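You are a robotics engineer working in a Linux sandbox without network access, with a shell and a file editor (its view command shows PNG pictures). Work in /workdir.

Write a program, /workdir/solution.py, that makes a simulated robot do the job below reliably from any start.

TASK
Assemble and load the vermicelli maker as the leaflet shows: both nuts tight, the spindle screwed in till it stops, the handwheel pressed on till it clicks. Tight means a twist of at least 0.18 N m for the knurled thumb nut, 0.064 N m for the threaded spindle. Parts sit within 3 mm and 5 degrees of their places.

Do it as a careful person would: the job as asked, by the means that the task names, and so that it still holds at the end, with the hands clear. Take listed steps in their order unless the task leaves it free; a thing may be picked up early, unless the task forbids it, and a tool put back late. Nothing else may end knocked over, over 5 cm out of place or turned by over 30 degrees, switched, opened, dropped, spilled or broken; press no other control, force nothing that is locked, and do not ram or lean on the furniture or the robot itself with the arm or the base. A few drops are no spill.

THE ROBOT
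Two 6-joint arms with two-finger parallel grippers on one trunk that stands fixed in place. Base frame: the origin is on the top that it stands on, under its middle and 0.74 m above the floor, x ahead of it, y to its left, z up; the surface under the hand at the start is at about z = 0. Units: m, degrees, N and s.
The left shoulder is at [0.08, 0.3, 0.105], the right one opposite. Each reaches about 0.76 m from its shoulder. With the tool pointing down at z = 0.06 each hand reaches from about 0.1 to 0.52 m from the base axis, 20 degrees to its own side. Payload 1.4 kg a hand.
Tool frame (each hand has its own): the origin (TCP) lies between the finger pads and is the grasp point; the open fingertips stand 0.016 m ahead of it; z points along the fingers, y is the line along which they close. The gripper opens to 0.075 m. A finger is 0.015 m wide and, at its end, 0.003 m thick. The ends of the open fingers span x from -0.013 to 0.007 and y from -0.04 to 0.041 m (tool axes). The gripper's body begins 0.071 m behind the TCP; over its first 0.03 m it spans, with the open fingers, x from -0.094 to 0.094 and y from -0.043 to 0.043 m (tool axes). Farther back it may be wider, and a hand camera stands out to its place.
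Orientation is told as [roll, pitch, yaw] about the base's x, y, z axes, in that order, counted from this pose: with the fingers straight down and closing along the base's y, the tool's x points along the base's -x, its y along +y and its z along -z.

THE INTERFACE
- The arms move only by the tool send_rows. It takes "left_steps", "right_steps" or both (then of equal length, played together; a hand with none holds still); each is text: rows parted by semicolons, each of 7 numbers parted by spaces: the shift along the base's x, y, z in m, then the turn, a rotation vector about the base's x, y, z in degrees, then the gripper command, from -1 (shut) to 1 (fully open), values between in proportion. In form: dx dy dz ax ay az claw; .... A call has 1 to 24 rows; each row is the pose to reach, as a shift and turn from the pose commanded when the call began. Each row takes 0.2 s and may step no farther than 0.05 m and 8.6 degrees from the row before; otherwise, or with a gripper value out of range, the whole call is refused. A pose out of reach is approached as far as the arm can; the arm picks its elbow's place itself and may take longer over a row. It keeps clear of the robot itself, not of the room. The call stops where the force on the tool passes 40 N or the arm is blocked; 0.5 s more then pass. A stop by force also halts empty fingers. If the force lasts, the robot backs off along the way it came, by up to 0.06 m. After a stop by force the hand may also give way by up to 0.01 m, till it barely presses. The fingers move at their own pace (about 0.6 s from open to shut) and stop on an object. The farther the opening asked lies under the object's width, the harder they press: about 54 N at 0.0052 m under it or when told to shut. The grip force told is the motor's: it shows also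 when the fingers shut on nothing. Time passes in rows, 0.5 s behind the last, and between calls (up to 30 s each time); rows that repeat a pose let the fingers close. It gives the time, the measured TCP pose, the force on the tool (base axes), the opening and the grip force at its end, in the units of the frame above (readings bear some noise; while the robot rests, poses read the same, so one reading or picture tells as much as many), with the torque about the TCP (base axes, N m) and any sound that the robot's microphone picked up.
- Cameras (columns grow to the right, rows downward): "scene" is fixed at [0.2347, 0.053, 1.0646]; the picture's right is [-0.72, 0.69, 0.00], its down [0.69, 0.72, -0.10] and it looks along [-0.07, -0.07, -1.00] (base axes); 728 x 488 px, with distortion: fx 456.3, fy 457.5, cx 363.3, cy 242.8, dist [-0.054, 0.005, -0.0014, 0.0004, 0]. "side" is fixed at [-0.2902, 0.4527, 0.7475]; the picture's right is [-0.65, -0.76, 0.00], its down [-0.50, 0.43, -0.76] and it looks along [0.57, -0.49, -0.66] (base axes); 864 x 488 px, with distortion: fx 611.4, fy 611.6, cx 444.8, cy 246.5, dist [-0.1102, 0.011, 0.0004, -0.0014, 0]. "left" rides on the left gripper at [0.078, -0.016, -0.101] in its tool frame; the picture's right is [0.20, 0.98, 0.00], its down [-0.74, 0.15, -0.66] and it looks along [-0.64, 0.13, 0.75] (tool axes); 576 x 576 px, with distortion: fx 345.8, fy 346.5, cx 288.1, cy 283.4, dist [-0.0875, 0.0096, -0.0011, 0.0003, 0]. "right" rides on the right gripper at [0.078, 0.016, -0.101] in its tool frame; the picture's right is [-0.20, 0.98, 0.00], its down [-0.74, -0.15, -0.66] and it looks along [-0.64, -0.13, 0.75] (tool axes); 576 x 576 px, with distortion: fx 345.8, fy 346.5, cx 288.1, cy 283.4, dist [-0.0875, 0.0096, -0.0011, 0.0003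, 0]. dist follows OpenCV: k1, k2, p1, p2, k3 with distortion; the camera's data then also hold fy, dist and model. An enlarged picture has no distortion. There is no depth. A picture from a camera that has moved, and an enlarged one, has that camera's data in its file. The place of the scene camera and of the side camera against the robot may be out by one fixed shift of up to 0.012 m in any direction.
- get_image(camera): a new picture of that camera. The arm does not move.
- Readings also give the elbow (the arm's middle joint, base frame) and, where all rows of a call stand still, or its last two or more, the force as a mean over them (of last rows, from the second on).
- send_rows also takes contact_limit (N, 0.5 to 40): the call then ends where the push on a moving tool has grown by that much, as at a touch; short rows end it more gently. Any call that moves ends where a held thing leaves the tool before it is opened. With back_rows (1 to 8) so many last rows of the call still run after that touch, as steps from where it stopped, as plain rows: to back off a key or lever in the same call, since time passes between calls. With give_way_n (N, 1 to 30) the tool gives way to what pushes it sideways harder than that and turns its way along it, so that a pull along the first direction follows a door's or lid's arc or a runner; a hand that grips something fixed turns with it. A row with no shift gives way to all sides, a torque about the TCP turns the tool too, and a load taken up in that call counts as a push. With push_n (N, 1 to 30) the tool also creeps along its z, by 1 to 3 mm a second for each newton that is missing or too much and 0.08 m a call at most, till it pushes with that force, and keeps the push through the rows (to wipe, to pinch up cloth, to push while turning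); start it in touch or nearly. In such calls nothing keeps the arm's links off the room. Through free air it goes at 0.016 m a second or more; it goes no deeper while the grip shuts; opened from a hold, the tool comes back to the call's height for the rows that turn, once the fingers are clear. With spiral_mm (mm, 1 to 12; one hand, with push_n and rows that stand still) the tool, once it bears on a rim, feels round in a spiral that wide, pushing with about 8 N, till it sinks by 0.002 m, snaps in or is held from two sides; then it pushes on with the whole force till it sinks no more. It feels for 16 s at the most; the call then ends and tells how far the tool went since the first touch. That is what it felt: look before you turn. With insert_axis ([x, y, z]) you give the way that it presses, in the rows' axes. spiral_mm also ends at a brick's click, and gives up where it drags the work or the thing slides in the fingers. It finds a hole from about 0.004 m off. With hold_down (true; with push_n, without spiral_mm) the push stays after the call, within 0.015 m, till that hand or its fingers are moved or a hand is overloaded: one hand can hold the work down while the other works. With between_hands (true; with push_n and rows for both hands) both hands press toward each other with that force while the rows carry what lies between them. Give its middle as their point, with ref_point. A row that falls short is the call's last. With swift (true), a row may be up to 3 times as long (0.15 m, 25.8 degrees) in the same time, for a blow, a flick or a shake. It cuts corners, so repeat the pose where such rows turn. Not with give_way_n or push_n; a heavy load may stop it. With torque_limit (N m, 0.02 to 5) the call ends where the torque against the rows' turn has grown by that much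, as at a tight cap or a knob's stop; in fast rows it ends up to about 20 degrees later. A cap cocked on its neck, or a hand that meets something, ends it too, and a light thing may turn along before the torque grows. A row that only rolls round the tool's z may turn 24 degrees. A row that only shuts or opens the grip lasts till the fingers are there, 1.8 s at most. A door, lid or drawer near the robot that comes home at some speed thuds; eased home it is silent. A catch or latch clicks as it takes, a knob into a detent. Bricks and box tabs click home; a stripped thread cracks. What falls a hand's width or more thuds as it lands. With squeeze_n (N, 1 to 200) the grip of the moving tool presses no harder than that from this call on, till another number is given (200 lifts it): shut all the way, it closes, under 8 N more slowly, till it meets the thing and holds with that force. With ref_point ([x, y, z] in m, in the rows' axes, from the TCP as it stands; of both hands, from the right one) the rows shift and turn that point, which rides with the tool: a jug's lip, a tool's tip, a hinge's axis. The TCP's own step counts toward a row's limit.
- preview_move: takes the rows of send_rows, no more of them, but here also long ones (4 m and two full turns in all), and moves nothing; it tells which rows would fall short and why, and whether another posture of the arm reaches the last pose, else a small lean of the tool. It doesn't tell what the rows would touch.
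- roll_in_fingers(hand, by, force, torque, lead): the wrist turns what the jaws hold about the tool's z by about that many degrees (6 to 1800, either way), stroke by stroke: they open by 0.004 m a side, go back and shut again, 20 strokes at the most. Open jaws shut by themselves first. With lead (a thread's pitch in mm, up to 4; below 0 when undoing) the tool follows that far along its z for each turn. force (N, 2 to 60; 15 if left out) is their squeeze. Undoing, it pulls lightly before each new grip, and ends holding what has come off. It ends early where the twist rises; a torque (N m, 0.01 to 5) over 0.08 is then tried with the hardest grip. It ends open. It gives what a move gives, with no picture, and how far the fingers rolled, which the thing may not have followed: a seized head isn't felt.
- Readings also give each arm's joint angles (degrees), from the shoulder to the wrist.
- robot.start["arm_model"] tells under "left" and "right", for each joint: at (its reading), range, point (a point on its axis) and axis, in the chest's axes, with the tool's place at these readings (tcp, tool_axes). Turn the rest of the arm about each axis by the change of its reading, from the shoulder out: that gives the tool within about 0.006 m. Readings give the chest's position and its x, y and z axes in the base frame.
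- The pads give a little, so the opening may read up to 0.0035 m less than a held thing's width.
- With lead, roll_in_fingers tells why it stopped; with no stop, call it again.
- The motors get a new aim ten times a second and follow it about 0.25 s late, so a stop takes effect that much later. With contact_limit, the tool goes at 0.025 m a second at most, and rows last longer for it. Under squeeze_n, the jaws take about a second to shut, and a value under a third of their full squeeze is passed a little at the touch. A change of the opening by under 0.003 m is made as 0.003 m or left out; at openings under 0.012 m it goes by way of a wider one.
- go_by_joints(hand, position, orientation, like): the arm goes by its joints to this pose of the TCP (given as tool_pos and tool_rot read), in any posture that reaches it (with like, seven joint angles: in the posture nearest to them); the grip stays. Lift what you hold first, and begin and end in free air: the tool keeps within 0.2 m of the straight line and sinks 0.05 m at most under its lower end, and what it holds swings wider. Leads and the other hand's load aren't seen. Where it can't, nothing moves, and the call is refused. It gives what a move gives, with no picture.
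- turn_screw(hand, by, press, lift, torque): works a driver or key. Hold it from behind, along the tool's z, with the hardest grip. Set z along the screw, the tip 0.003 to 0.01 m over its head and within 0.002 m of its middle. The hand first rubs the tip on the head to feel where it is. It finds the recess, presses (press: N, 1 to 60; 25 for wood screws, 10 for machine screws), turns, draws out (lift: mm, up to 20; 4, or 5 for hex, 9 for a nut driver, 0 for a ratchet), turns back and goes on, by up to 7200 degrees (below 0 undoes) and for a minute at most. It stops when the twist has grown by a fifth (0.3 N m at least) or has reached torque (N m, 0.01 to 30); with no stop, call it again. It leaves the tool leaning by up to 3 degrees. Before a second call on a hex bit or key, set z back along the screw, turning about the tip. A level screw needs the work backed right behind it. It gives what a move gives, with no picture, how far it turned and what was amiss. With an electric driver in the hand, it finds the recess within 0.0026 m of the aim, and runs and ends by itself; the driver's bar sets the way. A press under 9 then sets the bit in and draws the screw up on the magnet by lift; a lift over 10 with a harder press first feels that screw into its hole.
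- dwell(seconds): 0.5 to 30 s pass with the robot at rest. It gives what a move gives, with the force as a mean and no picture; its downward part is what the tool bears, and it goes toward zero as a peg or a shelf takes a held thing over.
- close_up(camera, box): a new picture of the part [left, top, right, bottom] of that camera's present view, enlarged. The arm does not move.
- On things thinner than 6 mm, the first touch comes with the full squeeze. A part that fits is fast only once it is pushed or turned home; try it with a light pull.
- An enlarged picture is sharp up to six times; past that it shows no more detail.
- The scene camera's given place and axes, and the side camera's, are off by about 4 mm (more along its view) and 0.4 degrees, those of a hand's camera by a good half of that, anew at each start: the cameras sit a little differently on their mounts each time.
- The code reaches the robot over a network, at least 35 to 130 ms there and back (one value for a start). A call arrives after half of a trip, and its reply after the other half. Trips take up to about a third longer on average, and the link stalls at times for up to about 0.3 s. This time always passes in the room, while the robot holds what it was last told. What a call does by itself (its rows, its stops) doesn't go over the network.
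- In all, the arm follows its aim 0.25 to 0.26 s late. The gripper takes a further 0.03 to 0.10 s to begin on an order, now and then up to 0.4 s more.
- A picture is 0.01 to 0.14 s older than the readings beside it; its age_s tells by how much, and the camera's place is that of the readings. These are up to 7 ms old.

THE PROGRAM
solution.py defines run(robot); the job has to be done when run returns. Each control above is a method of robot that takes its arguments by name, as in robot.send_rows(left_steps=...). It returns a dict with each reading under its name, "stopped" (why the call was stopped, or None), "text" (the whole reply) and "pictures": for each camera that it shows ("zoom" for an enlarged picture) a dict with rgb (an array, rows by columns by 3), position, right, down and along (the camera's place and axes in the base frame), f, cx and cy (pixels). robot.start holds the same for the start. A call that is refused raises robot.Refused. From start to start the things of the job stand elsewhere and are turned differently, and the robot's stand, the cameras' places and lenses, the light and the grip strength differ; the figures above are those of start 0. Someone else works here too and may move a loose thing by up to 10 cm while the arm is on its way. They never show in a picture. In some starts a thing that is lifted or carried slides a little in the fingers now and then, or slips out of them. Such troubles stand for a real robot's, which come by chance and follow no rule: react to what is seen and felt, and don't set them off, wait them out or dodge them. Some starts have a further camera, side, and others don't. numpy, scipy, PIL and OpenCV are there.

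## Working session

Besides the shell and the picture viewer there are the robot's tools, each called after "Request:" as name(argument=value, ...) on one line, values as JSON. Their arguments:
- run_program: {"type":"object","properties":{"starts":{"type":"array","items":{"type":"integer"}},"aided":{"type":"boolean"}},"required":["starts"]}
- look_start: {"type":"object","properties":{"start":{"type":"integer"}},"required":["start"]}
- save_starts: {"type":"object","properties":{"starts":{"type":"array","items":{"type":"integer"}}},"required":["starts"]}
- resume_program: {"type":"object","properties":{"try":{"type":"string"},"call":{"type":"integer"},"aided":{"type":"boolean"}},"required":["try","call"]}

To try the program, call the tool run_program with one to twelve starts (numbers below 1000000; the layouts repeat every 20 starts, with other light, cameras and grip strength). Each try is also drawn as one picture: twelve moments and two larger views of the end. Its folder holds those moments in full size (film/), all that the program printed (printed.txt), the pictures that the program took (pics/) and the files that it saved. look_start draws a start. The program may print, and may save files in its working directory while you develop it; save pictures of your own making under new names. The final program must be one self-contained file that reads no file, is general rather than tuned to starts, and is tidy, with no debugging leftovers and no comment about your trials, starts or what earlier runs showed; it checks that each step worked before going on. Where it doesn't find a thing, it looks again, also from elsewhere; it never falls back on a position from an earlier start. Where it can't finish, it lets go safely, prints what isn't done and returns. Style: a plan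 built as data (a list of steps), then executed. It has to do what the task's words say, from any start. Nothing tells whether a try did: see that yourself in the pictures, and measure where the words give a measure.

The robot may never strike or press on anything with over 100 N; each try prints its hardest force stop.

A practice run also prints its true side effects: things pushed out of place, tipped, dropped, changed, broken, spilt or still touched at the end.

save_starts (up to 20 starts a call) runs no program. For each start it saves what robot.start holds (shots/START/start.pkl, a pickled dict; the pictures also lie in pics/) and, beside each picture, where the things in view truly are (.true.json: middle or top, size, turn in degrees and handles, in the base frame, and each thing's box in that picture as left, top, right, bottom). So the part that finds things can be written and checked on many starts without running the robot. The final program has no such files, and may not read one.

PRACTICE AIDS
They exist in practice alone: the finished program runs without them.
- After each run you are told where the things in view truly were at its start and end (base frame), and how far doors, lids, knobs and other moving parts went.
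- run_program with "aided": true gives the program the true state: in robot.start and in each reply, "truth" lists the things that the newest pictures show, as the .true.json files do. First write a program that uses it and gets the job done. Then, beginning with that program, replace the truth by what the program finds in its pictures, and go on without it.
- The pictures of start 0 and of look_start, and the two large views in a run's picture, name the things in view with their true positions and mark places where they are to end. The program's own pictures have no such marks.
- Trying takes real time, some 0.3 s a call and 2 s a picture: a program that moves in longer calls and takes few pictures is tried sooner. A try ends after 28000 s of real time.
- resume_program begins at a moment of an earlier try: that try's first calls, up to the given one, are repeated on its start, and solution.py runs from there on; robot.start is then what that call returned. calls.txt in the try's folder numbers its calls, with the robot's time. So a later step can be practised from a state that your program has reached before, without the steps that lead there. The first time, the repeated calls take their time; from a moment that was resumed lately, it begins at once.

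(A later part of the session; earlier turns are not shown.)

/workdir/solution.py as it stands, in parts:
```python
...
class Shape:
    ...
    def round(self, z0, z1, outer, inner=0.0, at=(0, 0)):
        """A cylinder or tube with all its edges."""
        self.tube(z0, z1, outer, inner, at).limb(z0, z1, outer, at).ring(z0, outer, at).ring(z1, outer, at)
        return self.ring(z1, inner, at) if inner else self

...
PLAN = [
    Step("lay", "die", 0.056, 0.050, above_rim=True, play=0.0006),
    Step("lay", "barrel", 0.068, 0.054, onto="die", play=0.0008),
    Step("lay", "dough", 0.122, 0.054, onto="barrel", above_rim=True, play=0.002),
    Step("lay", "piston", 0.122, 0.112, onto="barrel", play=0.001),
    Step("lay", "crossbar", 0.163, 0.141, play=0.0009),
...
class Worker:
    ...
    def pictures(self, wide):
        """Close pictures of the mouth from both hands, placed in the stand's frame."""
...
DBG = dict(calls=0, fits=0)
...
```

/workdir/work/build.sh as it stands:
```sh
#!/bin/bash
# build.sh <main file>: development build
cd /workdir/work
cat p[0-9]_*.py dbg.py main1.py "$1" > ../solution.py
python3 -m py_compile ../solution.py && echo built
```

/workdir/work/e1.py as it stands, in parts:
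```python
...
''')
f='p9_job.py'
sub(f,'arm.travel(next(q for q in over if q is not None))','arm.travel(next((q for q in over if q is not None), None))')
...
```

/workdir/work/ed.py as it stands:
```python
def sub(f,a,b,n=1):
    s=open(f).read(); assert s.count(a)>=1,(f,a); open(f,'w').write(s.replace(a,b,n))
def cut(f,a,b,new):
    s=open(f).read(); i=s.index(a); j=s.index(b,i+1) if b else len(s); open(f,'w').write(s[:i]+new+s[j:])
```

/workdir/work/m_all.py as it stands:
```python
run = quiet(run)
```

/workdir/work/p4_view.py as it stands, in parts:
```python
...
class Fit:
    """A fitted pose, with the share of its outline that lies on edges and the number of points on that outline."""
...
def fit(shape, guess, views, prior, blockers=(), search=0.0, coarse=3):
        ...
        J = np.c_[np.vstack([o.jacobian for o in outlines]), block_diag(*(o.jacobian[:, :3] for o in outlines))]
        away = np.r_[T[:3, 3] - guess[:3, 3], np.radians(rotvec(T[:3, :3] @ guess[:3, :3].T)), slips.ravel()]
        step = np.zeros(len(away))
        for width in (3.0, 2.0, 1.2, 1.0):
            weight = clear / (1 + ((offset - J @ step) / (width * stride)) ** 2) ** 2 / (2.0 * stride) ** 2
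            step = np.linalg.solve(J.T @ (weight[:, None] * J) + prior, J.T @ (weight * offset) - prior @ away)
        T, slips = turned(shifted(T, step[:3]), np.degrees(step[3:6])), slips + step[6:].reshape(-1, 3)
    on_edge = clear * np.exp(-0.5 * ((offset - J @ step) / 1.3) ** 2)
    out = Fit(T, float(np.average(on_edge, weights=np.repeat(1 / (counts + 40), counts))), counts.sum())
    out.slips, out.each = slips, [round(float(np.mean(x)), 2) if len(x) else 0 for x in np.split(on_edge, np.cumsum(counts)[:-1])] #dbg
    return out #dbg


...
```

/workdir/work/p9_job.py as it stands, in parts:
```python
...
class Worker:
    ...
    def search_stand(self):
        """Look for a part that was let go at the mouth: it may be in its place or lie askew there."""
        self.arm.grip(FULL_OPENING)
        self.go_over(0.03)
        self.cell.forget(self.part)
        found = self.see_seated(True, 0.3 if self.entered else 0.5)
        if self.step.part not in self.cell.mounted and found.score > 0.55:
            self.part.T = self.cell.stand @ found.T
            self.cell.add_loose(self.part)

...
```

```bash
cd /workdir/work; python3 - <<'E'
from ed import *
sub('p9_job.py',"0.3 if self.entered else 0.5)","0.35 if self.entered else 0.52)")
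E
./build.sh m_all.py; (timeout 550 python3 mock.py 1 2>&1 | tail -16) & (timeout 560 python3 t_plan.py 0 1 4 6 8 10 11 12 13 14 15 16 17 18 19 2>&1 | cut -c1-420); wait
```

```text
built
STEP lay die
STEP lay barrel
STEP lay dough
STEP lay piston
STEP lay crossbar
STEP lay right nut
STEP screw right nut
STEP lay left nut
STEP screw left nut
STEP lay spindle
STEP screw spindle
STEP press handwheel
the vermicelli maker is assembled and loaded
sim time 946 cpu 138
0 42s die l10 16/10 | bar l20 18/18 | dou l30 18/10 | pis l20 18/16 | cro r15 12/16 | nut r-30 11/14 8s | ~120@45/120@25 | nut r15 11/18 | ~120@25/130@20 | spi r30 18/18 | ~110@45/100@35 | han r45 16/16 m-3
1 49s die l5 16/10 | bar l20 18/18 | dou(90) l-40 5/8 14s | pis l15 18/16 | cro TURN [('right', 0.011, 0, np.float64(12.2), 0, array([ 200. , -500.2,    0. ]))] | nut r10 11/15 | ~130@45/130@20 | nut(52) r80 13/18 | ~130@25/130@25 | spi r30 18/18 | ~120@45/120@45 | han r35 18/17 m-1
4 33s die l10 11/10 | bar l20 18/18 | dou l20 18/10 | pis l15 18/16 | cro r15 12/16 | nut r10 13/15 | ~130@45/130@20 | nut r15 12/17 | ~130@25/130@25 | spi r30 18/18 | ~120@45/120@45 | han r35 18/17 m-1
6 34s die l5 16/10 | bar l10 18/18 | dou l20 18/10 | pis l15 18/16 | cro r35 13/18 | nut r10 9/15 | ~130@40/130@20 | nut r15 12/18 | ~130@20/130@20 | spi r30 18/18 | ~90@30/105@35 | han r35 17/17 m-2
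8 35s die l-0 14/9 | bar l10 17/18 | dou l20 18/10 | pis l15 18/16 | cro r25 15/17 | nut r15 12/15 | ~130@30/130@30 | nut r25 12/17 | ~130@20/120@40 | spi r35 18/18 | ~120@45/110@40 | han r40 18/18 m2
10 35s die l10 15/8 | bar l20 18/18 | dou l30 18/10 | pis l25 18/16 | cro TURN [('right', 0.011, 15, np.float64(9.4), 0, array([ 180. , -499.8,    0. ]))] | nut r25 10/18 | ~100@45/130@20 | nut(47) r80 13/18 | ~130@40/130@25 | spi r30 18/18 | ~100@45/120@45 | han r35 18/17 m-1
11 34s die l10 15/8 | bar r10 18/17 | dou l30 18/10 | pis l25 18/16 | cro r20 11/16 | nut r10 13/15 | ~100@45/130@20 | nut r15 12/17 | ~130@40/130@25 | spi r30 18/18 | ~100@45/120@45 | han r35 18/17 m-1
12 25s die l-0 16/10 | bar l20 18/18 | dou l20 18/10 | pis l15 18/16 | cro r35 13/18 | nut r15 9/18 | ~130@40/130@20 | nut r15 12/18 | ~130@20/130@20 | spi r30 18/18 | ~90@30/110@35 | han r35 17/17 m-2
13 29s die l5 16/10 | bar l20 18/18 | dou l20 18/10 | pis l15 18/16 | cro r25 17/18 | nut r15 12/17 | ~130@40/130@25 | nut r20 12/16 | ~130@25/130@40 | spi r30 18/18 | ~120@45/120@45 | han r40 18/18 m3
14 32s die l20 16/9 | bar l20 17/18 | dou l30 18/10 | pis l20 17/16 | cro r15 13/15 | nut r10 13/15 | ~110@45/130@20 | nut r15 12/18 | ~130@30/130@20 | spi r30 18/18 | ~110@45/110@35 | han r40 17/17 m-1
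15 41s die l5 16/10 | bar l20 18/18 | dou(90) l-70 17/12 | pis l15 18/16 | cro r20 12/16 | nut r20 12/18 | ~130@40/130@25 | nut(28) r-20 13/13 | ~130@25/130@40 | spi r30 18/18 | ~120@45/120@45 | han r40 18/18 m3
16 33s die l5 17/10 | bar l20 18/18 | dou l20 18/10 | pis l15 18/16 | cro TURN [('right', 0.011, 10, np.float64(8.1), 0, array([ 240. , -499.9,    0. ]))] | nut r30 11/18 | ~130@40/130@25 | nut(33) r30 9/18 | ~130@25/130@40 | spi r30 18/18 | ~120@45/120@45 | han r40 18/18 m3
17 40s die l10 16/10 | bar l20 18/18 | dou l30 18/10 | pis l20 18/16 | cro r25 15/17 | nut r15 12/18 | ~120@45/130@20 | nut r20 12/18 | ~130@30/130@30 | spi r30 18/18 | ~110@45/120@45 | han r30 15/16 m-3
18 41s die l-0 17/11 | bar l10 18/18 | dou l20 18/10 | pis l15 18/16 | cro r20 17/17 | nut r30 10/18 | ~130@35/130@20 | nut r20 12/18 | ~130@20/130@35 | spi r30 18/18 | ~120@45/120@45 | han r35 18/18 m-0
19 44s die l-0 17/11 | bar l10 18/18 | dou l20 18/10 | pis l15 18/16 | cro r25 10/17 | nut r15 12/16 | ~130@30/130@30 | nut r25 12/17 | ~130@20/120@40 | spi r35 18/18 | ~120@45/110@40 | han r40 18/18 m2
```

```bash
cd /workdir/work; python3 - <<'E'
from ed import *
sub('p4_view.py','''    out = Fit(T, float(np.average(on_edge, weights=np.repeat(1 / (counts + 40), counts))), counts.sum())
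    out.slips, out.each = slips, [round(float(np.mean(x)), 2) if len(x) else 0 for x in np.split(on_edge, np.cumsum(counts)[:-1])] #dbg
    return out #dbg
''','''    Fit.each = [round(float(np.mean(x)), 2) if len(x) else 0 for x in np.split(on_edge, np.cumsum(counts)[:-1])] #dbg
    return Fit(T, float(np.average(on_edge, weights=np.repeat(1 / (counts + 40), counts))), counts.sum())
''')
E
grep -n "slips" t_*.py | head
cat > final.sh <<'E'
#!/bin/bash
# final.sh: tidy build without the development lines
cd /workdir/work
cat p0_head.txt p[0-9]_*.py | grep -v '#dbg$' > ${1:-../solution.py}
python3 -m py_compile ${1:-../solution.py} && echo built
grep -nE '\b(log|keep|save|mm|dd)\(|DBG' ${1:-../solution.py}
E
chmod +x final.sh
cat > p0_head.txt <<'E'
"""Assembles and loads the vermicelli maker.

PLAN lists the steps in the leaflet's order. Things are found by laying models of them on the edges in the pictures.
One arm takes each part; both hand cameras measure it against the stand before it goes in and after it is let go.
"""
E
./final.sh /tmp/final.py; python3 -m pyflakes /tmp/final.py 2>&1 | head; ./build.sh m_all.py
```

```text
t_d2.py:16:        R.append([*F.each,*(1e3*d@unit(F.T[:3,3]-v.eye) for v,d in zip(V,F.slips)),a])
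t_dough.py:7:        out.append(f"{name} {F.score:.2f} {F.each} {mm(F.T[:3,3]-[0,0,step.mouth])} t{tilt(F.T):.1f} lat {[round(float(1e3*np.linalg.norm(np.cross(d,unit(F.T[:3,3]-v.eye)))),1) for v,d in zip(V,F.slips)]}")
t_nut.py:16:        R.append([*F.each,*(1e3*d@unit(F.T[:3,3]-v.eye) for v,d in zip(V,F.slips)),*mm(F.T[:2,3]-[0,step.side]),tilt(F.T)])
t_slack.py:23:            out.append(f"{F.score:.2f} {F.each} at {mm(F.T[:3,3]-[0,step.side,step.place])} t{tilt(F.T):.1f} slips {[mm(v.T[:3,:3].T@d).tolist() for v,d in zip(V,F.slips)] if slack!=1e-6 else ''}")
built
python3.13: No module named pyflakes
built
```

Request:
run_program(starts=[80,81,84,86,88,91,92,93,94,95,97,98])

```text
start 80: the program ran to its end; ended at 1630 s after 706 calls; force stops 0; side effects: none; picture: runs/026_start80/film.png
truly, at the start (base frame, m): brass noodle die middle [0.139, 0.166, 0.016], turned 49.0 degrees; press barrel middle [0.401, 0.183, 0.042], turned 113.0 degrees; roll of rice dough middle [0.308, 0.203, 0.037], turned 88.0 degrees; press piston middle [0.385, 0.047, 0.02], turned 135.0 degrees; press crossbar middle [0.373, -0.268, 0.022], turned 59.0 degrees; knurled thumb nut middle [0.176, -0.351, 0.016], turned -153.0 degrees; knurled thumb nut middle [0.379, -0.375, 0.016], turned 40.0 degrees; threaded spindle middle [0.27, -0.4, 0.055], turned -90.0 degrees; press handwheel middle [0.26, -0.267, 0.021], turned -90.0 degrees; pink napkin middle [0.333, 0.348, 0.019], its own corners [[0.314, 0.292, 0.001], [0.227, 0.324, 0.017], [0.283, 0.393, 0.001], [0.459, 0.298, 0.006]], 26% lying open; spindle board middle [0.275, -0.325, 0.019], turned -90.0 degrees; vermicelli maker leaflet middle [0.538, -0.105, 0.133], turned -90.0 degrees; barrel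 board middle [0.275, 0.115, 0.004], turned -90.0 degrees; vermicelli maker stand middle [0.21, -0.105, 0.082], turned -90.0 degrees; yellow t-shirt middle [0.341, -0.567, 0.032], its own corners (two of the hem, then the upper outer ends) [[0.239, -0.594, 0.002], [0.328, -0.609, 0.001], [0.414, -0.639, 0.003], [0.303, -0.474, 0.001]], the middle of its top edge [0.437, -0.533, 0.009], 23% lying open
truly, at the end (base frame, m): brass noodle die middle [0.21, -0.106, 0.059], turned 34.0 degrees; press barrel middle [0.21, -0.105, 0.088], turned 42.0 degrees; press piston middle [0.21, -0.105, 0.124], turned 95.0 degrees; press crossbar middle [0.209, -0.106, 0.149], turned 90.0 degrees; knurled thumb nut middle [0.211, -0.047, 0.159], turned -52.0 degrees; knurled thumb nut middle [0.21, -0.163, 0.159], turned 149.0 degrees; threaded spindle middle [0.209, -0.106, 0.183], turned -13.0 degrees; press handwheel middle [0.209, -0.106, 0.23], turned -109.0 degrees; pink napkin middle [0.333, 0.348, 0.019], its own corners [[0.314, 0.292, 0.001], [0.227, 0.324, 0.017], [0.283, 0.393, 0.001], [0.459, 0.298, 0.006]], 26% lying open; spindle board middle [0.274, -0.324, 0.019], turned -90.0 degrees; yellow t-shirt middle [0.341, -0.567, 0.032], its own corners (two of the hem, then the upper outer ends) [[0.239, -0.594, 0.002], [0.328, -0.609, 0.001], [0.414, -0.639, 0.003], [0.303, -0.474, 0.001]], the middle of its top edge [0.437, -0.533, 0.009], 23% lying open; barrel board middle [0.275, 0.115, 0.004], turned -90.0 degrees; vermicelli maker stand middle [0.21, -0.105, 0.082], turned -90.0 degrees

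start 81: the program ran to its end; ended at 2392 s after 1194 calls; force stops 0; side effects: none; picture: runs/026_start81/film.png
truly, at the start (base frame, m): brass noodle die middle [0.378, 0.289, 0.015], turned 175.0 degrees; press barrel middle [0.262, 0.125, 0.042], turned -164.0 degrees; roll of rice dough middle [0.519, 0.248, 0.021], turned 83.0 degrees; press piston middle [0.33, 0.095, 0.02], turned -175.0 degrees; press crossbar middle [0.427, -0.376, 0.016], turned -178.0 degrees; knurled thumb nut middle [0.2, -0.177, 0.016], turned -38.0 degrees; knurled thumb nut middle [0.462, -0.177, 0.012], turned 146.0 degrees; threaded spindle middle [0.32, -0.35, 0.055], turned -90.0 degrees; press handwheel middle [0.324, -0.218, 0.021], turned 46.0 degrees; spindle board middle [0.325, -0.275, 0.019], turned -90.0 degrees; pink napkin middle [0.383, 0.398, 0.019], its own corners [[0.364, 0.342, 0.001], [0.277, 0.374, 0.017], [0.333, 0.443, 0.001], [0.509, 0.348, 0.006]], 26% lying open; barrel board middle [0.325, 0.165, 0.004], turned -90.0 degrees; yellow t-shirt middle [0.391, -0.517, 0.032], its own corners (two of the hem, then the upper outer ends) [[0.289, -0.544, 0.002], [0.378, -0.559, 0.001], [0.464, -0.589, 0.003], [0.353, -0.424, 0.001]], the middle of its top edge [0.487, -0.483, 0.009], 23% lying open; vermicelli maker stand middle [0.26, -0.055, 0.082], turned -90.0 degrees; vermicelli maker leaflet middle [0.588, -0.055, 0.133], turned -90.0 degrees
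truly, at the end (base frame, m): brass noodle die middle [0.259, -0.054, 0.059], turned -152.0 degrees; press barrel middle [0.258, -0.054, 0.088], turned 162.0 degrees; roll of rice dough middle [0.266, -0.053, 0.14], turned -62.0 degrees; press piston middle [0.33, 0.095, 0.02], turned -175.0 degrees; press crossbar middle [0.427, -0.376, 0.016], turned -178.0 degrees; knurled thumb nut middle [0.2, -0.177, 0.016], turned -38.0 degrees; knurled thumb nut middle [0.462, -0.177, 0.012], turned 146.0 degrees; threaded spindle middle [0.32, -0.35, 0.055], turned -90.0 degrees; press handwheel middle [0.324, -0.218, 0.021], turned 46.0 degrees; pink napkin middle [0.383, 0.398, 0.019], its own corners [[0.364, 0.342, 0.001], [0.277, 0.374, 0.017], [0.333, 0.443, 0.001], [0.509, 0.348, 0.006]], 26% lying open; spindle board middle [0.325, -0.275, 0.019], turned -90.0 degrees; yellow t-shirt middle [0.391, -0.517, 0.032], its own corners (two of the hem, then the upper outer ends) [[0.289, -0.544, 0.002], [0.378, -0.559, 0.001], [0.464, -0.589, 0.003], [0.353, -0.424, 0.001]], the middle of its top edge [0.487, -0.483, 0.009], 23% lying open; barrel board middle [0.325, 0.165, 0.004], turned -90.0 degrees; vermicelli maker stand middle [0.26, -0.055, 0.082], turned -90.0 degrees

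start 84: the program ran to its end; ended at 1414 s after 599 calls; force stops 0; side effects: none; picture: runs/026_start84/film.png
truly, at the start (base frame, m): brass noodle die middle [0.479, 0.255, 0.014], turned 147.0 degrees; press barrel middle [0.237, 0.105, 0.042], turned 44.0 degrees; roll of rice dough middle [0.346, 0.192, 0.037], turned 141.0 degrees; press piston middle [0.41, 0.08, 0.02], turned -97.0 degrees; press crossbar middle [0.421, -0.188, 0.019], turned -89.0 degrees; knurled thumb nut middle [0.432, -0.365, 0.016], turned 96.0 degrees; knurled thumb nut middle [0.238, -0.244, 0.016], turned 69.0 degrees; threaded spindle middle [0.32, -0.35, 0.055], turned -90.0 degrees; press handwheel middle [0.332, -0.251, 0.021], turned 14.0 degrees; spindle board middle [0.325, -0.275, 0.019], turned -90.0 degrees; pink napkin middle [0.383, 0.398, 0.019], its own corners [[0.364, 0.342, 0.001], [0.277, 0.374, 0.017], [0.333, 0.443, 0.001], [0.509, 0.348, 0.006]], 26% lying open; barrel board middle [0.329, 0.165, 0.004], turned -92.0 degrees; yellow t-shirt middle [0.391, -0.517, 0.032], its own corners (two of the hem, then the upper outer ends) [[0.289, -0.544, 0.002], [0.378, -0.559, 0.001], [0.464, -0.589, 0.003], [0.353, -0.424, 0.001]], the middle of its top edge [0.487, -0.483, 0.009], 23% lying open; vermicelli maker leaflet middle [0.579, -0.084, 0.133], turned -91.0 degrees; vermicelli maker stand middle [0.26, -0.055, 0.082], turned -90.0 degrees
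truly, at the end (base frame, m): brass noodle die middle [0.26, -0.055, 0.059], turned 87.0 degrees; press barrel middle [0.26, -0.055, 0.088], turned 0.0 degrees; roll of rice dough middle [0.259, -0.055, 0.083], turned 87.0 degrees; press piston middle [0.26, -0.054, 0.124], turned -126.0 degrees; press crossbar middle [0.259, -0.056, 0.149], turned -90.0 degrees; knurled thumb nut middle [0.261, 0.003, 0.159], turned 152.0 degrees; knurled thumb nut middle [0.26, -0.113, 0.159], turned 101.0 degrees; threaded spindle middle [0.259, -0.056, 0.183], turned -22.0 degrees; press handwheel middle [0.259, -0.056, 0.23], turned 53.0 degrees; pink napkin middle [0.383, 0.398, 0.019], its own corners [[0.364, 0.342, 0.001], [0.277, 0.374, 0.017], [0.333, 0.443, 0.001], [0.509, 0.348, 0.006]], 26% lying open; spindle board middle [0.324, -0.275, 0.019], turned -90.0 degrees; yellow t-shirt middle [0.391, -0.517, 0.032], its own corners (two of the hem, then the upper outer ends) [[0.289, -0.544, 0.002], [0.378, -0.559, 0.001], [0.464, -0.589, 0.003], [0.353, -0.424, 0.001]], the middle of its top edge [0.487, -0.483, 0.009], 23% lying open; barrel board middle [0.329, 0.165, 0.004], turned -92.0 degrees; vermicelli maker stand middle [0.26, -0.055, 0.082], turned -90.0 degrees

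start 86: the program ran to its end; ended at 1864 s after 817 calls; force stops 0; side effects: none; picture: runs/026_start86/film.png
truly, at the start (base frame, m): brass noodle die middle [0.2, 0.122, 0.017], turned 10.0 degrees; press barrel middle [0.184, 0.263, 0.042], turned 37.0 degrees; roll of rice dough middle [0.308, 0.266, 0.037], turned 167.0 degrees; press piston middle [0.327, 0.156, 0.02], turned -119.0 degrees; press crossbar middle [0.379, -0.255, 0.024], turned 94.0 degrees; knurled thumb nut middle [0.176, -0.295, 0.016], turned -74.0 degrees; knurled thumb nut middle [0.231, -0.398, 0.009], turned 3.0 degrees; threaded spindle middle [0.27, -0.35, 0.055], turned -90.0 degrees; press handwheel middle [0.287, -0.214, 0.021], turned 4.0 degrees; pink napkin middle [0.333, 0.398, 0.019], its own corners [[0.314, 0.342, 0.001], [0.227, 0.374, 0.017], [0.283, 0.443, 0.001], [0.459, 0.348, 0.006]], 26% lying open; spindle board middle [0.275, -0.275, 0.019], turned -90.0 degrees; barrel board middle [0.275, 0.165, 0.004], turned -90.0 degrees; vermicelli maker leaflet middle [0.521, -0.126, 0.133], turned -89.0 degrees; yellow t-shirt middle [0.341, -0.517, 0.032], its own corners (two of the hem, then the upper outer ends) [[0.239, -0.544, 0.002], [0.328, -0.559, 0.001], [0.414, -0.589, 0.003], [0.303, -0.424, 0.001]], the middle of its top edge [0.437, -0.483, 0.009], 23% lying open; vermicelli maker stand middle [0.21, -0.055, 0.082], turned -90.0 degrees
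truly, at the end (base frame, m): brass noodle die middle [0.211, -0.055, 0.059], turned 6.0 degrees; press barrel middle [0.211, -0.055, 0.088], turned -46.0 degrees; roll of rice dough middle [0.211, -0.056, 0.083], turned 110.0 degrees; press piston middle [0.212, -0.054, 0.124], turned -149.0 degrees; press crossbar middle [0.21, -0.055, 0.149], turned 89.0 degrees; knurled thumb nut middle [0.21, -0.113, 0.159], turned 26.0 degrees; knurled thumb nut middle [0.21, 0.003, 0.159], turned 162.0 degrees; threaded spindle middle [0.21, -0.055, 0.183], turned -19.0 degrees; press handwheel middle [0.21, -0.055, 0.23], turned 4.0 degrees; pink napkin middle [0.333, 0.398, 0.019], its own corners [[0.314, 0.342, 0.001], [0.227, 0.374, 0.017], [0.283, 0.443, 0.001], [0.459, 0.348, 0.006]], 26% lying open; yellow t-shirt middle [0.341, -0.517, 0.032], its own corners (two of the hem, then the upper outer ends) [[0.239, -0.544, 0.002], [0.328, -0.559, 0.001], [0.414, -0.589, 0.003], [0.303, -0.424, 0.001]], the middle of its top edge [0.437, -0.483, 0.009], 23% lying open; spindle board middle [0.278, -0.274, 0.019], turned -89.0 degrees; barrel board middle [0.275, 0.165, 0.004], turned -90.0 degrees; vermicelli maker stand middle [0.21, -0.055, 0.082], turned -90.0 degrees

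start 88: the program ran to its end; ended at 1572 s after 669 calls; force stops 0; side effects: none; picture: runs/026_start88/film.png
truly, at the start (base frame, m): brass noodle die middle [0.478, 0.389, 0.015], turned 20.0 degrees; press barrel middle [0.27, 0.393, 0.04], turned -15.0 degrees; roll of rice dough middle [0.348, 0.309, 0.037], turned -40.0 degrees; press piston middle [0.493, 0.305, 0.02], turned 103.0 degrees; press crossbar middle [0.471, -0.122, 0.022], turned 92.0 degrees; knurled thumb nut middle [0.262, -0.116, 0.016], turned 102.0 degrees; knurled thumb nut middle [0.276, -0.18, 0.016], turned -165.0 degrees; threaded spindle middle [0.368, -0.25, 0.055], turned -90.0 degrees; press handwheel middle [0.381, -0.159, 0.021], turned -147.0 degrees; yellow t-shirt middle [0.441, -0.417, 0.032], its own corners (two of the hem, then the upper outer ends) [[0.339, -0.444, 0.002], [0.428, -0.459, 0.001], [0.514, -0.489, 0.003], [0.403, -0.324, 0.001]], the middle of its top edge [0.537, -0.383, 0.009], 23% lying open; spindle board middle [0.374, -0.175, 0.019], turned -90.0 degrees; pink napkin middle [0.433, 0.498, 0.019], its own corners [[0.414, 0.442, 0.001], [0.327, 0.474, 0.017], [0.383, 0.543, 0.001], [0.559, 0.448, 0.006]], 26% lying open; barrel board middle [0.37, 0.266, 0.004], turned -90.0 degrees; vermicelli maker stand middle [0.31, 0.045, 0.082], turned -90.0 degrees; vermicelli maker leaflet middle [0.636, 0.079, 0.133], turned -90.0 degrees
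truly, at the end (base frame, m): brass noodle die middle [0.309, 0.046, 0.059], turned 65.0 degrees; press barrel middle [0.309, 0.046, 0.088], turned -143.0 degrees; roll of rice dough middle [0.308, 0.046, 0.083], turned -94.0 degrees; press piston middle [0.308, 0.046, 0.124], turned 52.0 degrees; press crossbar middle [0.31, 0.044, 0.149], turned 91.0 degrees; knurled thumb nut middle [0.31, -0.013, 0.159], turned 97.0 degrees; knurled thumb nut middle [0.31, 0.103, 0.159], turned -137.0 degrees; threaded spindle middle [0.31, 0.044, 0.183], turned -40.0 degrees; press handwheel middle [0.31, 0.044, 0.23], turned -117.0 degrees; barrel board middle [0.37, 0.266, 0.004], turned -90.0 degrees; pink napkin middle [0.433, 0.498, 0.019], its own corners [[0.414, 0.442, 0.001], [0.327, 0.474, 0.017], [0.383, 0.543, 0.001], [0.559, 0.448, 0.006]], 26% lying open; yellow t-shirt middle [0.441, -0.417, 0.032], its own corners (two of the hem, then the upper outer ends) [[0.339, -0.444, 0.002], [0.428, -0.459, 0.001], [0.514, -0.489, 0.003], [0.403, -0.324, 0.001]], the middle of its top edge [0.537, -0.383, 0.009], 23% lying open; vermicelli maker stand middle [0.31, 0.045, 0.082], turned -90.0 degrees; spindle board middle [0.372, -0.176, 0.019], turned -91.0 degrees

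start 91: the program ran to its end; ended at 1489 s after 667 calls; force stops 0; side effects: none; picture: runs/026_start91/film.png
truly, at the start (base frame, m): brass noodle die middle [0.239, 0.227, 0.015], turned -161.0 degrees; press barrel middle [0.448, -0.014, 0.039], turned -73.0 degrees; roll of rice dough middle [0.324, 0.177, 0.037], turned -70.0 degrees; press piston middle [0.386, 0.081, 0.02], turned 114.0 degrees; press crossbar middle [0.483, -0.248, 0.019], turned 98.0 degrees; knurled thumb nut middle [0.439, -0.406, 0.016], turned 58.0 degrees; knurled thumb nut middle [0.261, -0.252, 0.016], turned -104.0 degrees; threaded spindle middle [0.359, -0.4, 0.055], turned -91.0 degrees; press handwheel middle [0.352, -0.267, 0.021], turned -91.0 degrees; pink napkin middle [0.433, 0.348, 0.019], its own corners [[0.414, 0.292, 0.001], [0.327, 0.324, 0.017], [0.383, 0.393, 0.001], [0.559, 0.298, 0.006]], 26% lying open; spindle board middle [0.366, -0.325, 0.019], turned -91.0 degrees; barrel board middle [0.376, 0.115, 0.004], turned -90.0 degrees; vermicelli maker stand middle [0.31, -0.105, 0.082], turned -90.0 degrees; vermicelli maker leaflet middle [0.624, -0.133, 0.133], turned -91.0 degrees; yellow t-shirt middle [0.441, -0.567, 0.032], its own corners (two of the hem, then the upper outer ends) [[0.339, -0.594, 0.002], [0.428, -0.609, 0.001], [0.514, -0.639, 0.003], [0.403, -0.474, 0.001]], the middle of its top edge [0.537, -0.533, 0.009], 23% lying open
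truly, at the end (base frame, m): brass noodle die middle [0.31, -0.105, 0.059], turned -155.0 degrees; press barrel middle [0.31, -0.104, 0.088], turned -36.0 degrees; roll of rice dough middle [0.31, -0.105, 0.083], turned -95.0 degrees; press piston middle [0.311, -0.104, 0.124], turned 85.0 degrees; press crossbar middle [0.309, -0.104, 0.149], turned 90.0 degrees; knurled thumb nut middle [0.31, -0.047, 0.159], turned 160.0 degrees; knurled thumb nut middle [0.31, -0.163, 0.159], turned -135.0 degrees; threaded spindle middle [0.309, -0.104, 0.183], turned -32.0 degrees; press handwheel middle [0.309, -0.104, 0.23], turned -81.0 degrees; spindle board middle [0.364, -0.324, 0.019], turned -92.0 degrees; pink napkin middle [0.433, 0.348, 0.019], its own corners [[0.414, 0.292, 0.001], [0.327, 0.324, 0.017], [0.383, 0.393, 0.001], [0.559, 0.298, 0.006]], 26% lying open; yellow t-shirt middle [0.441, -0.567, 0.032], its own corners (two of the hem, then the upper outer ends) [[0.339, -0.594, 0.002], [0.428, -0.609, 0.001], [0.514, -0.639, 0.003], [0.403, -0.474, 0.001]], the middle of its top edge [0.537, -0.533, 0.009], 23% lying open; barrel board middle [0.376, 0.115, 0.004], turned -90.0 degrees; vermicelli maker stand middle [0.31, -0.105, 0.082], turned -90.0 degrees

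start 92: the program ran to its end; ended at 1664 s after 674 calls; force stops 0; side effects: none; picture: runs/026_start92/film.png
truly, at the start (base frame, m): brass noodle die middle [0.217, 0.271, 0.017], turned -24.0 degrees; press barrel middle [0.421, 0.245, 0.039], turned 119.0 degrees; roll of rice dough middle [0.305, 0.19, 0.037], turned 38.0 degrees; press piston middle [0.187, 0.19, 0.02], turned 118.0 degrees; press crossbar middle [0.377, -0.296, 0.024], turned 94.0 degrees; knurled thumb nut middle [0.15, -0.205, 0.016], turned 165.0 degrees; knurled thumb nut middle [0.346, -0.168, 0.016], turned -47.0 degrees; threaded spindle middle [0.27, -0.35, 0.055], turned -90.0 degrees; press handwheel middle [0.238, -0.197, 0.021], turned -178.0 degrees; pink napkin middle [0.333, 0.398, 0.019], its own corners [[0.314, 0.342, 0.001], [0.227, 0.374, 0.017], [0.283, 0.443, 0.001], [0.459, 0.348, 0.006]], 26% lying open; spindle board middle [0.275, -0.275, 0.019], turned -90.0 degrees; barrel board middle [0.275, 0.165, 0.004], turned -90.0 degrees; yellow t-shirt middle [0.341, -0.517, 0.032], its own corners (two of the hem, then the upper outer ends) [[0.239, -0.544, 0.002], [0.328, -0.559, 0.001], [0.414, -0.589, 0.003], [0.303, -0.424, 0.001]], the middle of its top edge [0.437, -0.483, 0.009], 23% lying open; vermicelli maker leaflet middle [0.53, -0.076, 0.133], turned -88.0 degrees; vermicelli maker stand middle [0.21, -0.055, 0.082], turned -90.0 degrees; upper tier board middle [0.475, -0.475, -0.191], turned -90.0 degrees
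truly, at the end (base frame, m): brass noodle die middle [0.21, -0.055, 0.059], turned -106.0 degrees; press barrel middle [0.209, -0.054, 0.088], turned 60.0 degrees; roll of rice dough middle [0.21, -0.054, 0.083], turned 2.0 degrees; press piston middle [0.209, -0.055, 0.124], turned 138.0 degrees; press crossbar middle [0.209, -0.056, 0.149], turned -90.0 degrees; knurled thumb nut middle [0.21, 0.003, 0.159], turned -29.0 degrees; knurled thumb nut middle [0.21, -0.113, 0.159], turned -33.0 degrees; threaded spindle middle [0.209, -0.056, 0.183], turned -1.0 degrees; press handwheel middle [0.209, -0.056, 0.23], turned 153.0 degrees; pink napkin middle [0.333, 0.398, 0.019], its own corners [[0.314, 0.342, 0.001], [0.227, 0.374, 0.017], [0.283, 0.443, 0.001], [0.459, 0.348, 0.006]], 26% lying open; yellow t-shirt middle [0.341, -0.517, 0.032], its own corners (two of the hem, then the upper outer ends) [[0.239, -0.544, 0.002], [0.328, -0.559, 0.001], [0.414, -0.589, 0.003], [0.303, -0.424, 0.001]], the middle of its top edge [0.437, -0.483, 0.009], 23% lying open; spindle board middle [0.274, -0.275, 0.019], turned -90.0 degrees; barrel board middle [0.275, 0.165, 0.004], turned -90.0 degrees; vermicelli maker stand middle [0.21, -0.055, 0.082], turned -90.0 degrees

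start 93: the program ran to its end; ended at 1505 s after 626 calls; force stops 0; side effects: none; picture: runs/026_start93/film.png
truly, at the start (base frame, m): brass noodle die middle [0.285, 0.193, 0.017], turned -141.0 degrees; press barrel middle [0.371, 0.146, 0.042], turned 2.0 degrees; roll of rice dough middle [0.255, 0.313, 0.037], turned 87.0 degrees; press piston middle [0.468, 0.151, 0.02], turned -11.0 degrees; press crossbar middle [0.465, -0.225, 0.024], turned -90.0 degrees; knurled thumb nut middle [0.275, -0.187, 0.016], turned -128.0 degrees; knurled thumb nut middle [0.289, -0.246, 0.016], turned -60.0 degrees; threaded spindle middle [0.37, -0.3, 0.055], turned -90.0 degrees; press handwheel middle [0.383, -0.17, 0.021], turned -78.0 degrees; spindle board middle [0.375, -0.225, 0.019], turned -90.0 degrees; barrel board middle [0.375, 0.215, 0.004], turned -90.0 degrees; pink napkin middle [0.433, 0.448, 0.019], its own corners [[0.414, 0.392, 0.001], [0.327, 0.424, 0.017], [0.383, 0.493, 0.001], [0.559, 0.398, 0.006]], 26% lying open; yellow t-shirt middle [0.441, -0.467, 0.032], its own corners (two of the hem, then the upper outer ends) [[0.339, -0.494, 0.002], [0.428, -0.509, 0.001], [0.514, -0.539, 0.003], [0.403, -0.374, 0.001]], the middle of its top edge [0.537, -0.433, 0.009], 23% lying open; vermicelli maker stand middle [0.31, -0.005, 0.082], turned -90.0 degrees; vermicelli maker leaflet middle [0.638, -0.005, 0.133], turned -90.0 degrees
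truly, at the end (base frame, m): brass noodle die middle [0.31, -0.005, 0.059], turned 169.0 degrees; press barrel middle [0.31, -0.004, 0.088], turned -45.0 degrees; roll of rice dough middle [0.31, -0.006, 0.083], turned 17.0 degrees; press piston middle [0.309, -0.004, 0.124], turned -49.0 degrees; press crossbar middle [0.31, -0.004, 0.149], turned -91.0 degrees; knurled thumb nut middle [0.311, 0.053, 0.159], turned -119.0 degrees; knurled thumb nut middle [0.31, -0.063, 0.159], turned -38.0 degrees; threaded spindle middle [0.31, -0.004, 0.183], turned -40.0 degrees; press handwheel middle [0.31, -0.004, 0.23], turned -50.0 degrees; barrel board middle [0.375, 0.215, 0.004], turned -90.0 degrees; pink napkin middle [0.433, 0.448, 0.019], its own corners [[0.414, 0.392, 0.001], [0.327, 0.424, 0.017], [0.383, 0.493, 0.001], [0.559, 0.398, 0.006]], 26% lying open; yellow t-shirt middle [0.441, -0.467, 0.032], its own corners (two of the hem, then the upper outer ends) [[0.339, -0.494, 0.002], [0.428, -0.509, 0.001], [0.514, -0.539, 0.003], [0.403, -0.374, 0.001]], the middle of its top edge [0.537, -0.433, 0.009], 23% lying open; spindle board middle [0.374, -0.225, 0.019], turned -90.0 degrees

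start 94: the program ran to its end; ended at 1470 s after 617 calls; force stops 0; side effects: none; picture: runs/026_start94/film.png
truly, at the start (base frame, m): brass noodle die middle [0.463, 0.204, 0.016], turned -8.0 degrees; press barrel middle [0.294, 0.239, 0.039], turned -179.0 degrees; roll of rice dough middle [0.366, 0.202, 0.037], turned 31.0 degrees; press piston middle [0.219, 0.028, 0.02], turned -26.0 degrees; press crossbar middle [0.422, -0.241, 0.019], turned -124.0 degrees; knurled thumb nut middle [0.329, -0.306, 0.016], turned -145.0 degrees; knurled thumb nut middle [0.234, -0.277, 0.016], turned -139.0 degrees; threaded spindle middle [0.32, -0.4, 0.055], turned -90.0 degrees; press handwheel middle [0.236, -0.401, 0.021], turned -7.0 degrees; pink napkin middle [0.383, 0.348, 0.019], its own corners [[0.364, 0.292, 0.001], [0.277, 0.324, 0.017], [0.333, 0.393, 0.001], [0.509, 0.298, 0.006]], 26% lying open; spindle board middle [0.325, -0.325, 0.019], turned -90.0 degrees; barrel board middle [0.329, 0.11, 0.004], turned -90.0 degrees; vermicelli maker stand middle [0.26, -0.105, 0.082], turned -90.0 degrees; vermicelli maker leaflet middle [0.588, -0.105, 0.133], turned -90.0 degrees; yellow t-shirt middle [0.391, -0.567, 0.032], its own corners (two of the hem, then the upper outer ends) [[0.289, -0.594, 0.002], [0.378, -0.609, 0.001], [0.464, -0.639, 0.003], [0.353, -0.474, 0.001]], the middle of its top edge [0.487, -0.533, 0.009], 23% lying open
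truly, at the end (base frame, m): brass noodle die middle [0.259, -0.105, 0.059], turned -96.0 degrees; press barrel middle [0.259, -0.104, 0.088], turned 119.0 degrees; roll of rice dough middle [0.258, -0.103, 0.083], turned -18.0 degrees; press piston middle [0.259, -0.103, 0.124], turned -36.0 degrees; press crossbar middle [0.259, -0.105, 0.149], turned -90.0 degrees; knurled thumb nut middle [0.26, -0.163, 0.159], turned -131.0 degrees; knurled thumb nut middle [0.259, -0.047, 0.159], turned -164.0 degrees; threaded spindle middle [0.259, -0.105, 0.183], turned -32.0 degrees; press handwheel middle [0.259, -0.105, 0.23], turned 4.0 degrees; pink napkin middle [0.383, 0.348, 0.019], its own corners [[0.364, 0.292, 0.001], [0.277, 0.324, 0.017], [0.333, 0.393, 0.001], [0.509, 0.298, 0.006]], 26% lying open; spindle board middle [0.324, -0.325, 0.019], turned -90.0 degrees; yellow t-shirt middle [0.391, -0.567, 0.032], its own corners (two of the hem, then the upper outer ends) [[0.289, -0.594, 0.002], [0.378, -0.609, 0.001], [0.464, -0.639, 0.003], [0.353, -0.474, 0.001]], the middle of its top edge [0.487, -0.533, 0.009], 23% lying open; barrel board middle [0.329, 0.11, 0.004], turned -90.0 degrees; vermicelli maker stand middle [0.26, -0.105, 0.082], turned -90.0 degrees

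start 95: the program ran to its end; ended at 1497 s after 621 calls; force stops 0; side effects: none; picture: runs/026_start95/film.png
truly, at the start (base frame, m): brass noodle die middle [0.276, 0.175, 0.017], turned -18.0 degrees; press barrel middle [0.382, 0.306, 0.042], turned -9.0 degrees; roll of rice dough middle [0.49, 0.047, 0.021], turned -178.0 degrees; press piston middle [0.405, 0.209, 0.02], turned -166.0 degrees; press crossbar middle [0.452, -0.134, 0.019], turned 108.0 degrees; knurled thumb nut middle [0.298, -0.312, 0.016], turned -43.0 degrees; knurled thumb nut middle [0.236, -0.182, 0.011], turned 57.0 degrees; threaded spindle middle [0.373, -0.297, 0.055], turned -89.0 degrees; press handwheel middle [0.361, -0.164, 0.021], turned -89.0 degrees; spindle board middle [0.377, -0.222, 0.019], turned -89.0 degrees; barrel board middle [0.375, 0.215, 0.004], turned -90.0 degrees; pink napkin middle [0.433, 0.448, 0.019], its own corners [[0.414, 0.392, 0.001], [0.327, 0.424, 0.017], [0.383, 0.493, 0.001], [0.559, 0.398, 0.006]], 26% lying open; yellow t-shirt middle [0.441, -0.467, 0.032], its own corners (two of the hem, then the upper outer ends) [[0.339, -0.494, 0.002], [0.428, -0.509, 0.001], [0.514, -0.539, 0.003], [0.403, -0.374, 0.001]], the middle of its top edge [0.537, -0.433, 0.009], 23% lying open; vermicelli maker stand middle [0.31, -0.005, 0.082], turned -90.0 degrees; vermicelli maker leaflet middle [0.625, 0.008, 0.133], turned -91.0 degrees
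truly, at the end (base frame, m): brass noodle die middle [0.31, -0.005, 0.059], turned -36.0 degrees; press barrel middle [0.309, -0.005, 0.088], turned -77.0 degrees; roll of rice dough middle [0.307, -0.005, 0.083], turned 121.0 degrees; press crossbar middle [0.31, -0.006, 0.149], turned 90.0 degrees; knurled thumb nut middle [0.31, -0.063, 0.159], turned -33.0 degrees; knurled thumb nut middle [0.311, 0.053, 0.159], turned -70.0 degrees; threaded spindle middle [0.31, -0.006, 0.183], turned -40.0 degrees; press handwheel middle [0.31, -0.006, 0.23], turned -70.0 degrees; pink napkin middle [0.433, 0.448, 0.019], its own corners [[0.414, 0.392, 0.001], [0.327, 0.424, 0.017], [0.383, 0.493, 0.001], [0.559, 0.398, 0.006]], 26% lying open; barrel board middle [0.375, 0.215, 0.004], turned -90.0 degrees; yellow t-shirt middle [0.441, -0.467, 0.032], its own corners (two of the hem, then the upper outer ends) [[0.339, -0.494, 0.002], [0.428, -0.509, 0.001], [0.514, -0.539, 0.003], [0.403, -0.374, 0.001]], the middle of its top edge [0.537, -0.433, 0.009], 23% lying open; spindle board middle [0.376, -0.222, 0.019], turned -89.0 degrees

start 97: the program ran to its end; ended at 1428 s after 627 calls; force stops 0; side effects: none; picture: runs/026_start97/film.png
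truly, at the start (base frame, m): brass noodle die middle [0.367, 0.105, 0.017], turned 130.0 degrees; press barrel middle [0.468, 0.054, 0.042], turned -142.0 degrees; roll of rice dough middle [0.281, 0.181, 0.037], turned 162.0 degrees; press piston middle [0.489, 0.147, 0.02], turned 174.0 degrees; press crossbar middle [0.495, -0.305, 0.023], turned 5.0 degrees; knurled thumb nut middle [0.497, -0.385, 0.016], turned -85.0 degrees; knurled thumb nut middle [0.429, -0.153, 0.009], turned -7.0 degrees; threaded spindle middle [0.377, -0.351, 0.055], turned -90.0 degrees; press handwheel middle [0.247, -0.23, 0.02], turned 121.0 degrees; spindle board middle [0.382, -0.276, 0.019], turned -90.0 degrees; pink napkin middle [0.433, 0.398, 0.019], its own corners [[0.414, 0.342, 0.001], [0.327, 0.374, 0.017], [0.383, 0.443, 0.001], [0.559, 0.348, 0.006]], 26% lying open; barrel board middle [0.375, 0.165, 0.004], turned -90.0 degrees; yellow t-shirt middle [0.441, -0.517, 0.032], its own corners (two of the hem, then the upper outer ends) [[0.339, -0.544, 0.002], [0.428, -0.559, 0.001], [0.514, -0.589, 0.003], [0.403, -0.424, 0.001]], the middle of its top edge [0.537, -0.483, 0.009], 23% lying open; vermicelli maker stand middle [0.31, -0.055, 0.082], turned -90.0 degrees; vermicelli maker leaflet middle [0.638, -0.055, 0.133], turned -90.0 degrees
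truly, at the end (base frame, m): brass noodle die middle [0.31, -0.054, 0.059], turned 111.0 degrees; press barrel middle [0.311, -0.054, 0.088], turned 179.0 degrees; roll of rice dough middle [0.312, -0.053, 0.083], turned 132.0 degrees; press piston middle [0.312, -0.054, 0.124], turned 134.0 degrees; press crossbar middle [0.311, -0.055, 0.149], turned 89.0 degrees; knurled thumb nut middle [0.31, -0.113, 0.159], turned -85.0 degrees; knurled thumb nut middle [0.311, 0.003, 0.159], turned -67.0 degrees; threaded spindle middle [0.311, -0.055, 0.183], turned -39.0 degrees; press handwheel middle [0.311, -0.055, 0.23], turned 61.0 degrees; pink napkin middle [0.433, 0.398, 0.019], its own corners [[0.414, 0.342, 0.001], [0.327, 0.374, 0.017], [0.383, 0.443, 0.001], [0.559, 0.348, 0.006]], 26% lying open; spindle board middle [0.381, -0.276, 0.019], turned -90.0 degrees; barrel board middle [0.375, 0.165, 0.004], turned -90.0 degrees; yellow t-shirt middle [0.441, -0.517, 0.032], its own corners (two of the hem, then the upper outer ends) [[0.339, -0.544, 0.002], [0.428, -0.559, 0.001], [0.514, -0.589, 0.003], [0.403, -0.424, 0.001]], the middle of its top edge [0.537, -0.483, 0.009], 23% lying open; vermicelli maker stand middle [0.31, -0.055, 0.082], turned -90.0 degrees

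start 98: the program ran to its end; ended at 1606 s after 669 calls; force stops 0; side effects: none; picture: runs/026_start98/film.png
truly, at the start (base frame, m): brass noodle die middle [0.226, 0.131, 0.017], turned -88.0 degrees; press barrel middle [0.322, 0.348, 0.038], turned -169.0 degrees; roll of rice dough middle [0.445, 0.276, 0.037], turned 28.0 degrees; press piston middle [0.418, 0.115, 0.02], turned -118.0 degrees; press crossbar middle [0.415, -0.225, 0.024], turned -90.0 degrees; knurled thumb nut middle [0.262, -0.315, 0.016], turned 95.0 degrees; knurled thumb nut middle [0.211, -0.152, 0.016], turned 48.0 degrees; threaded spindle middle [0.32, -0.3, 0.055], turned -90.0 degrees; press handwheel middle [0.31, -0.167, 0.021], turned -90.0 degrees; spindle board middle [0.325, -0.225, 0.019], turned -90.0 degrees; barrel board middle [0.325, 0.215, 0.004], turned -90.0 degrees; pink napkin middle [0.383, 0.448, 0.019], its own corners [[0.364, 0.392, 0.001], [0.277, 0.424, 0.017], [0.333, 0.493, 0.001], [0.509, 0.398, 0.006]], 26% lying open; yellow t-shirt middle [0.391, -0.467, 0.032], its own corners (two of the hem, then the upper outer ends) [[0.289, -0.494, 0.002], [0.378, -0.509, 0.001], [0.464, -0.539, 0.003], [0.353, -0.374, 0.001]], the middle of its top edge [0.487, -0.433, 0.009], 23% lying open; vermicelli maker leaflet middle [0.577, 0.013, 0.133], turned -92.0 degrees; vermicelli maker stand middle [0.26, -0.005, 0.082], turned -90.0 degrees
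truly, at the end (base frame, m): brass noodle die middle [0.26, -0.005, 0.059], turned -107.0 degrees; press barrel middle [0.259, -0.004, 0.088], turned 86.0 degrees; roll of rice dough middle [0.26, -0.006, 0.083], turned -32.0 degrees; press piston middle [0.259, -0.004, 0.124], turned -148.0 degrees; press crossbar middle [0.259, -0.005, 0.149], turned -90.0 degrees; knurled thumb nut middle [0.26, -0.063, 0.159], turned 92.0 degrees; knurled thumb nut middle [0.26, 0.053, 0.159], turned 65.0 degrees; threaded spindle middle [0.259, -0.005, 0.183], turned -30.0 degrees; press handwheel middle [0.259, -0.005, 0.23], turned -59.0 degrees; pink napkin middle [0.383, 0.448, 0.019], its own corners [[0.364, 0.392, 0.001], [0.277, 0.424, 0.017], [0.333, 0.493, 0.001], [0.509, 0.398, 0.006]], 26% lying open; barrel board middle [0.325, 0.215, 0.004], turned -90.0 degrees; yellow t-shirt middle [0.391, -0.467, 0.032], its own corners (two of the hem, then the upper outer ends) [[0.289, -0.494, 0.002], [0.378, -0.509, 0.001], [0.464, -0.539, 0.003], [0.353, -0.374, 0.001]], the middle of its top edge [0.487, -0.433, 0.009], 23% lying open; spindle board middle [0.324, -0.225, 0.019], turned -90.0 degrees; vermicelli maker stand middle [0.26, -0.005, 0.082], turned -90.0 degrees
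```

```bash
cd /workdir/work; cd /workdir/runs; for d in 026_*; do echo "== $d"; grep -E "TROUBLE|tightened|stopped:|assembled|Traceback|could not" $d/log.txt | cut -c1-150; grep -E "robot:" $d/log.txt | cut -c1-160 | sed 's/^\[[^]]*\]//' | sort | uniq -c | sort -rn | head -4; done
```

```text
== 026_start80
[69 116s] TROUBLE the left hand can't reach that far
[95 157s] TROUBLE it is not where it was
[449 926s]   tightened 0.35 0.543
[539 1186s]   tightened 0.35 0.497
[649 1481s]   tightened 0.234 0.25
the vermicelli maker is assembled and loaded
      1    robot: heard: snap
== 026_start81
[190 394s] TROUBLE it was lost on the way
[312 658s] TROUBLE no way to take it
[421 882s] TROUBLE no way to take it
[532 1095s] TROUBLE no way to take it
[640 1309s] TROUBLE it can't be found
[754 1550s] TROUBLE it is not where it was
[862 1755s] TROUBLE it can't be found
[973 1973s] TROUBLE it can't be found
[1083 2178s] TROUBLE it can't be found
[1193 2386s] TROUBLE it can't be found
stopped: 10 attempts failed. Not done: lay the dough, lay the piston, lay the crossbar, lay the right nut, screw the right nut, lay the left nut, scre
== 026_start84
[356 768s]   tightened 0.35 0.44
[444 1006s]   tightened 0.35 0.44
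[540 1268s]   tightened 0.234 0.233
the vermicelli maker is assembled and loaded
      1    robot: heard: snap
== 026_start86
[184 364s] TROUBLE it did not come along
[364 686s] TROUBLE it is not where it was
[493 1000s]   tightened 0.35 0.517
[581 1219s] TROUBLE it does not go in
[671 1463s]   tightened 0.35 0.44
[769 1742s]   tightened 0.234 0.3
the vermicelli maker is assembled and loaded
      1    robot: heard: snap
== 026_start88
lay the die: the right arm was stopped: out of reach
[89 160s] TROUBLE the right arm was stopped: out of reach
lay the die: the left arm was stopped: out of reach
[91 161s] TROUBLE the left arm was stopped: out of reach
lay the die: the left arm was stopped: out of reach
[93 163s] TROUBLE the left arm was stopped: out of reach
lay the die: the left arm was stopped: out of reach
[95 165s] TROUBLE the left arm was stopped: out of reach
[421 892s]   tightened 0.35 0.347
[525 1185s]   tightened 0.35 0.357
[621 1457s]   tightened 0.234 0.25
the vermicelli maker is assembled and loaded
      1    robot: right hand out of reach, approached as far as the arm can: row 18 (row 18: the arm would meet the other arm; short by 0.013 m and 2.0 degrees
      1    robot: left hand out of reach, approached as far as the arm can: row 2 (row 2: the arm would meet the other arm; short by 0.006 m and 2.0 degrees)
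      1    robot: left hand out of reach, approached as far as the arm can: row 2 (row 2: the arm would meet the other arm; short by 0.005 m and 0.0 degrees)
      1    robot: left hand out of reach, approached as far as the arm can: row 1 (row 1: the arm would meet the other arm; short by 0.005 m and 1.0 degrees)
== 026_start91
[164 286s] TROUBLE it is not where it was
[424 839s]   tightened 0.35 0.457
[515 1084s]   tightened 0.35 0.567
[613 1351s]   tightened 0.234 0.283
the vermicelli maker is assembled and loaded
      1    robot: heard: snap
== 026_start92
[379 869s]   tightened 0.35 0.563
[480 1165s]   tightened 0.35 0.32
[581 1451s]   tightened 0.234 0.217
press the handwheel: the right arm was stopped: stopped in row 7 (right hand): the held thing left the tool; the commanded pose is now the measured on
[596 1492s] TROUBLE the right arm was stopped: stopped in row 7 (right hand): the held thing left the tool; the commanded pose is now the measured one
the vermicelli maker is assembled and loaded
      1    robot: stopped in row 7 (right hand): the held thing left the tool; the commanded pose is now the measured one
      1    robot: heard: snap
== 026_start93
[387 840s]   tightened 0.35 0.5
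[480 1107s]   tightened 0.35 0.25
[574 1374s]   tightened 0.234 0.19
the vermicelli maker is assembled and loaded
      1    robot: heard: snap
== 026_start94
[382 835s]   tightened 0.35 0.39
[476 1096s]   tightened 0.35 0.43
[569 1353s]   tightened 0.234 0.3
the vermicelli maker is assembled and loaded
      1    robot: heard: snap
== 026_start95
[386 856s]   tightened 0.35 0.453
[475 1102s]   tightened 0.35 0.433
[570 1371s]   tightened 0.234 0.267
the vermicelli maker is assembled and loaded
      1    robot: heard: snap
== 026_start97
[378 777s]   tightened 0.35 0.51
[472 1027s]   tightened 0.35 0.583
[569 1288s]   tightened 0.234 0.25
the vermicelli maker is assembled and loaded
      1    robot: heard: snap
== 026_start98
[392 854s]   tightened 0.35 0.357
[492 1130s]   tightened 0.35 0.46
[589 1403s]   tightened 0.234 0.287
the vermicelli maker is assembled and loaded
      1    robot: heard: snap
```

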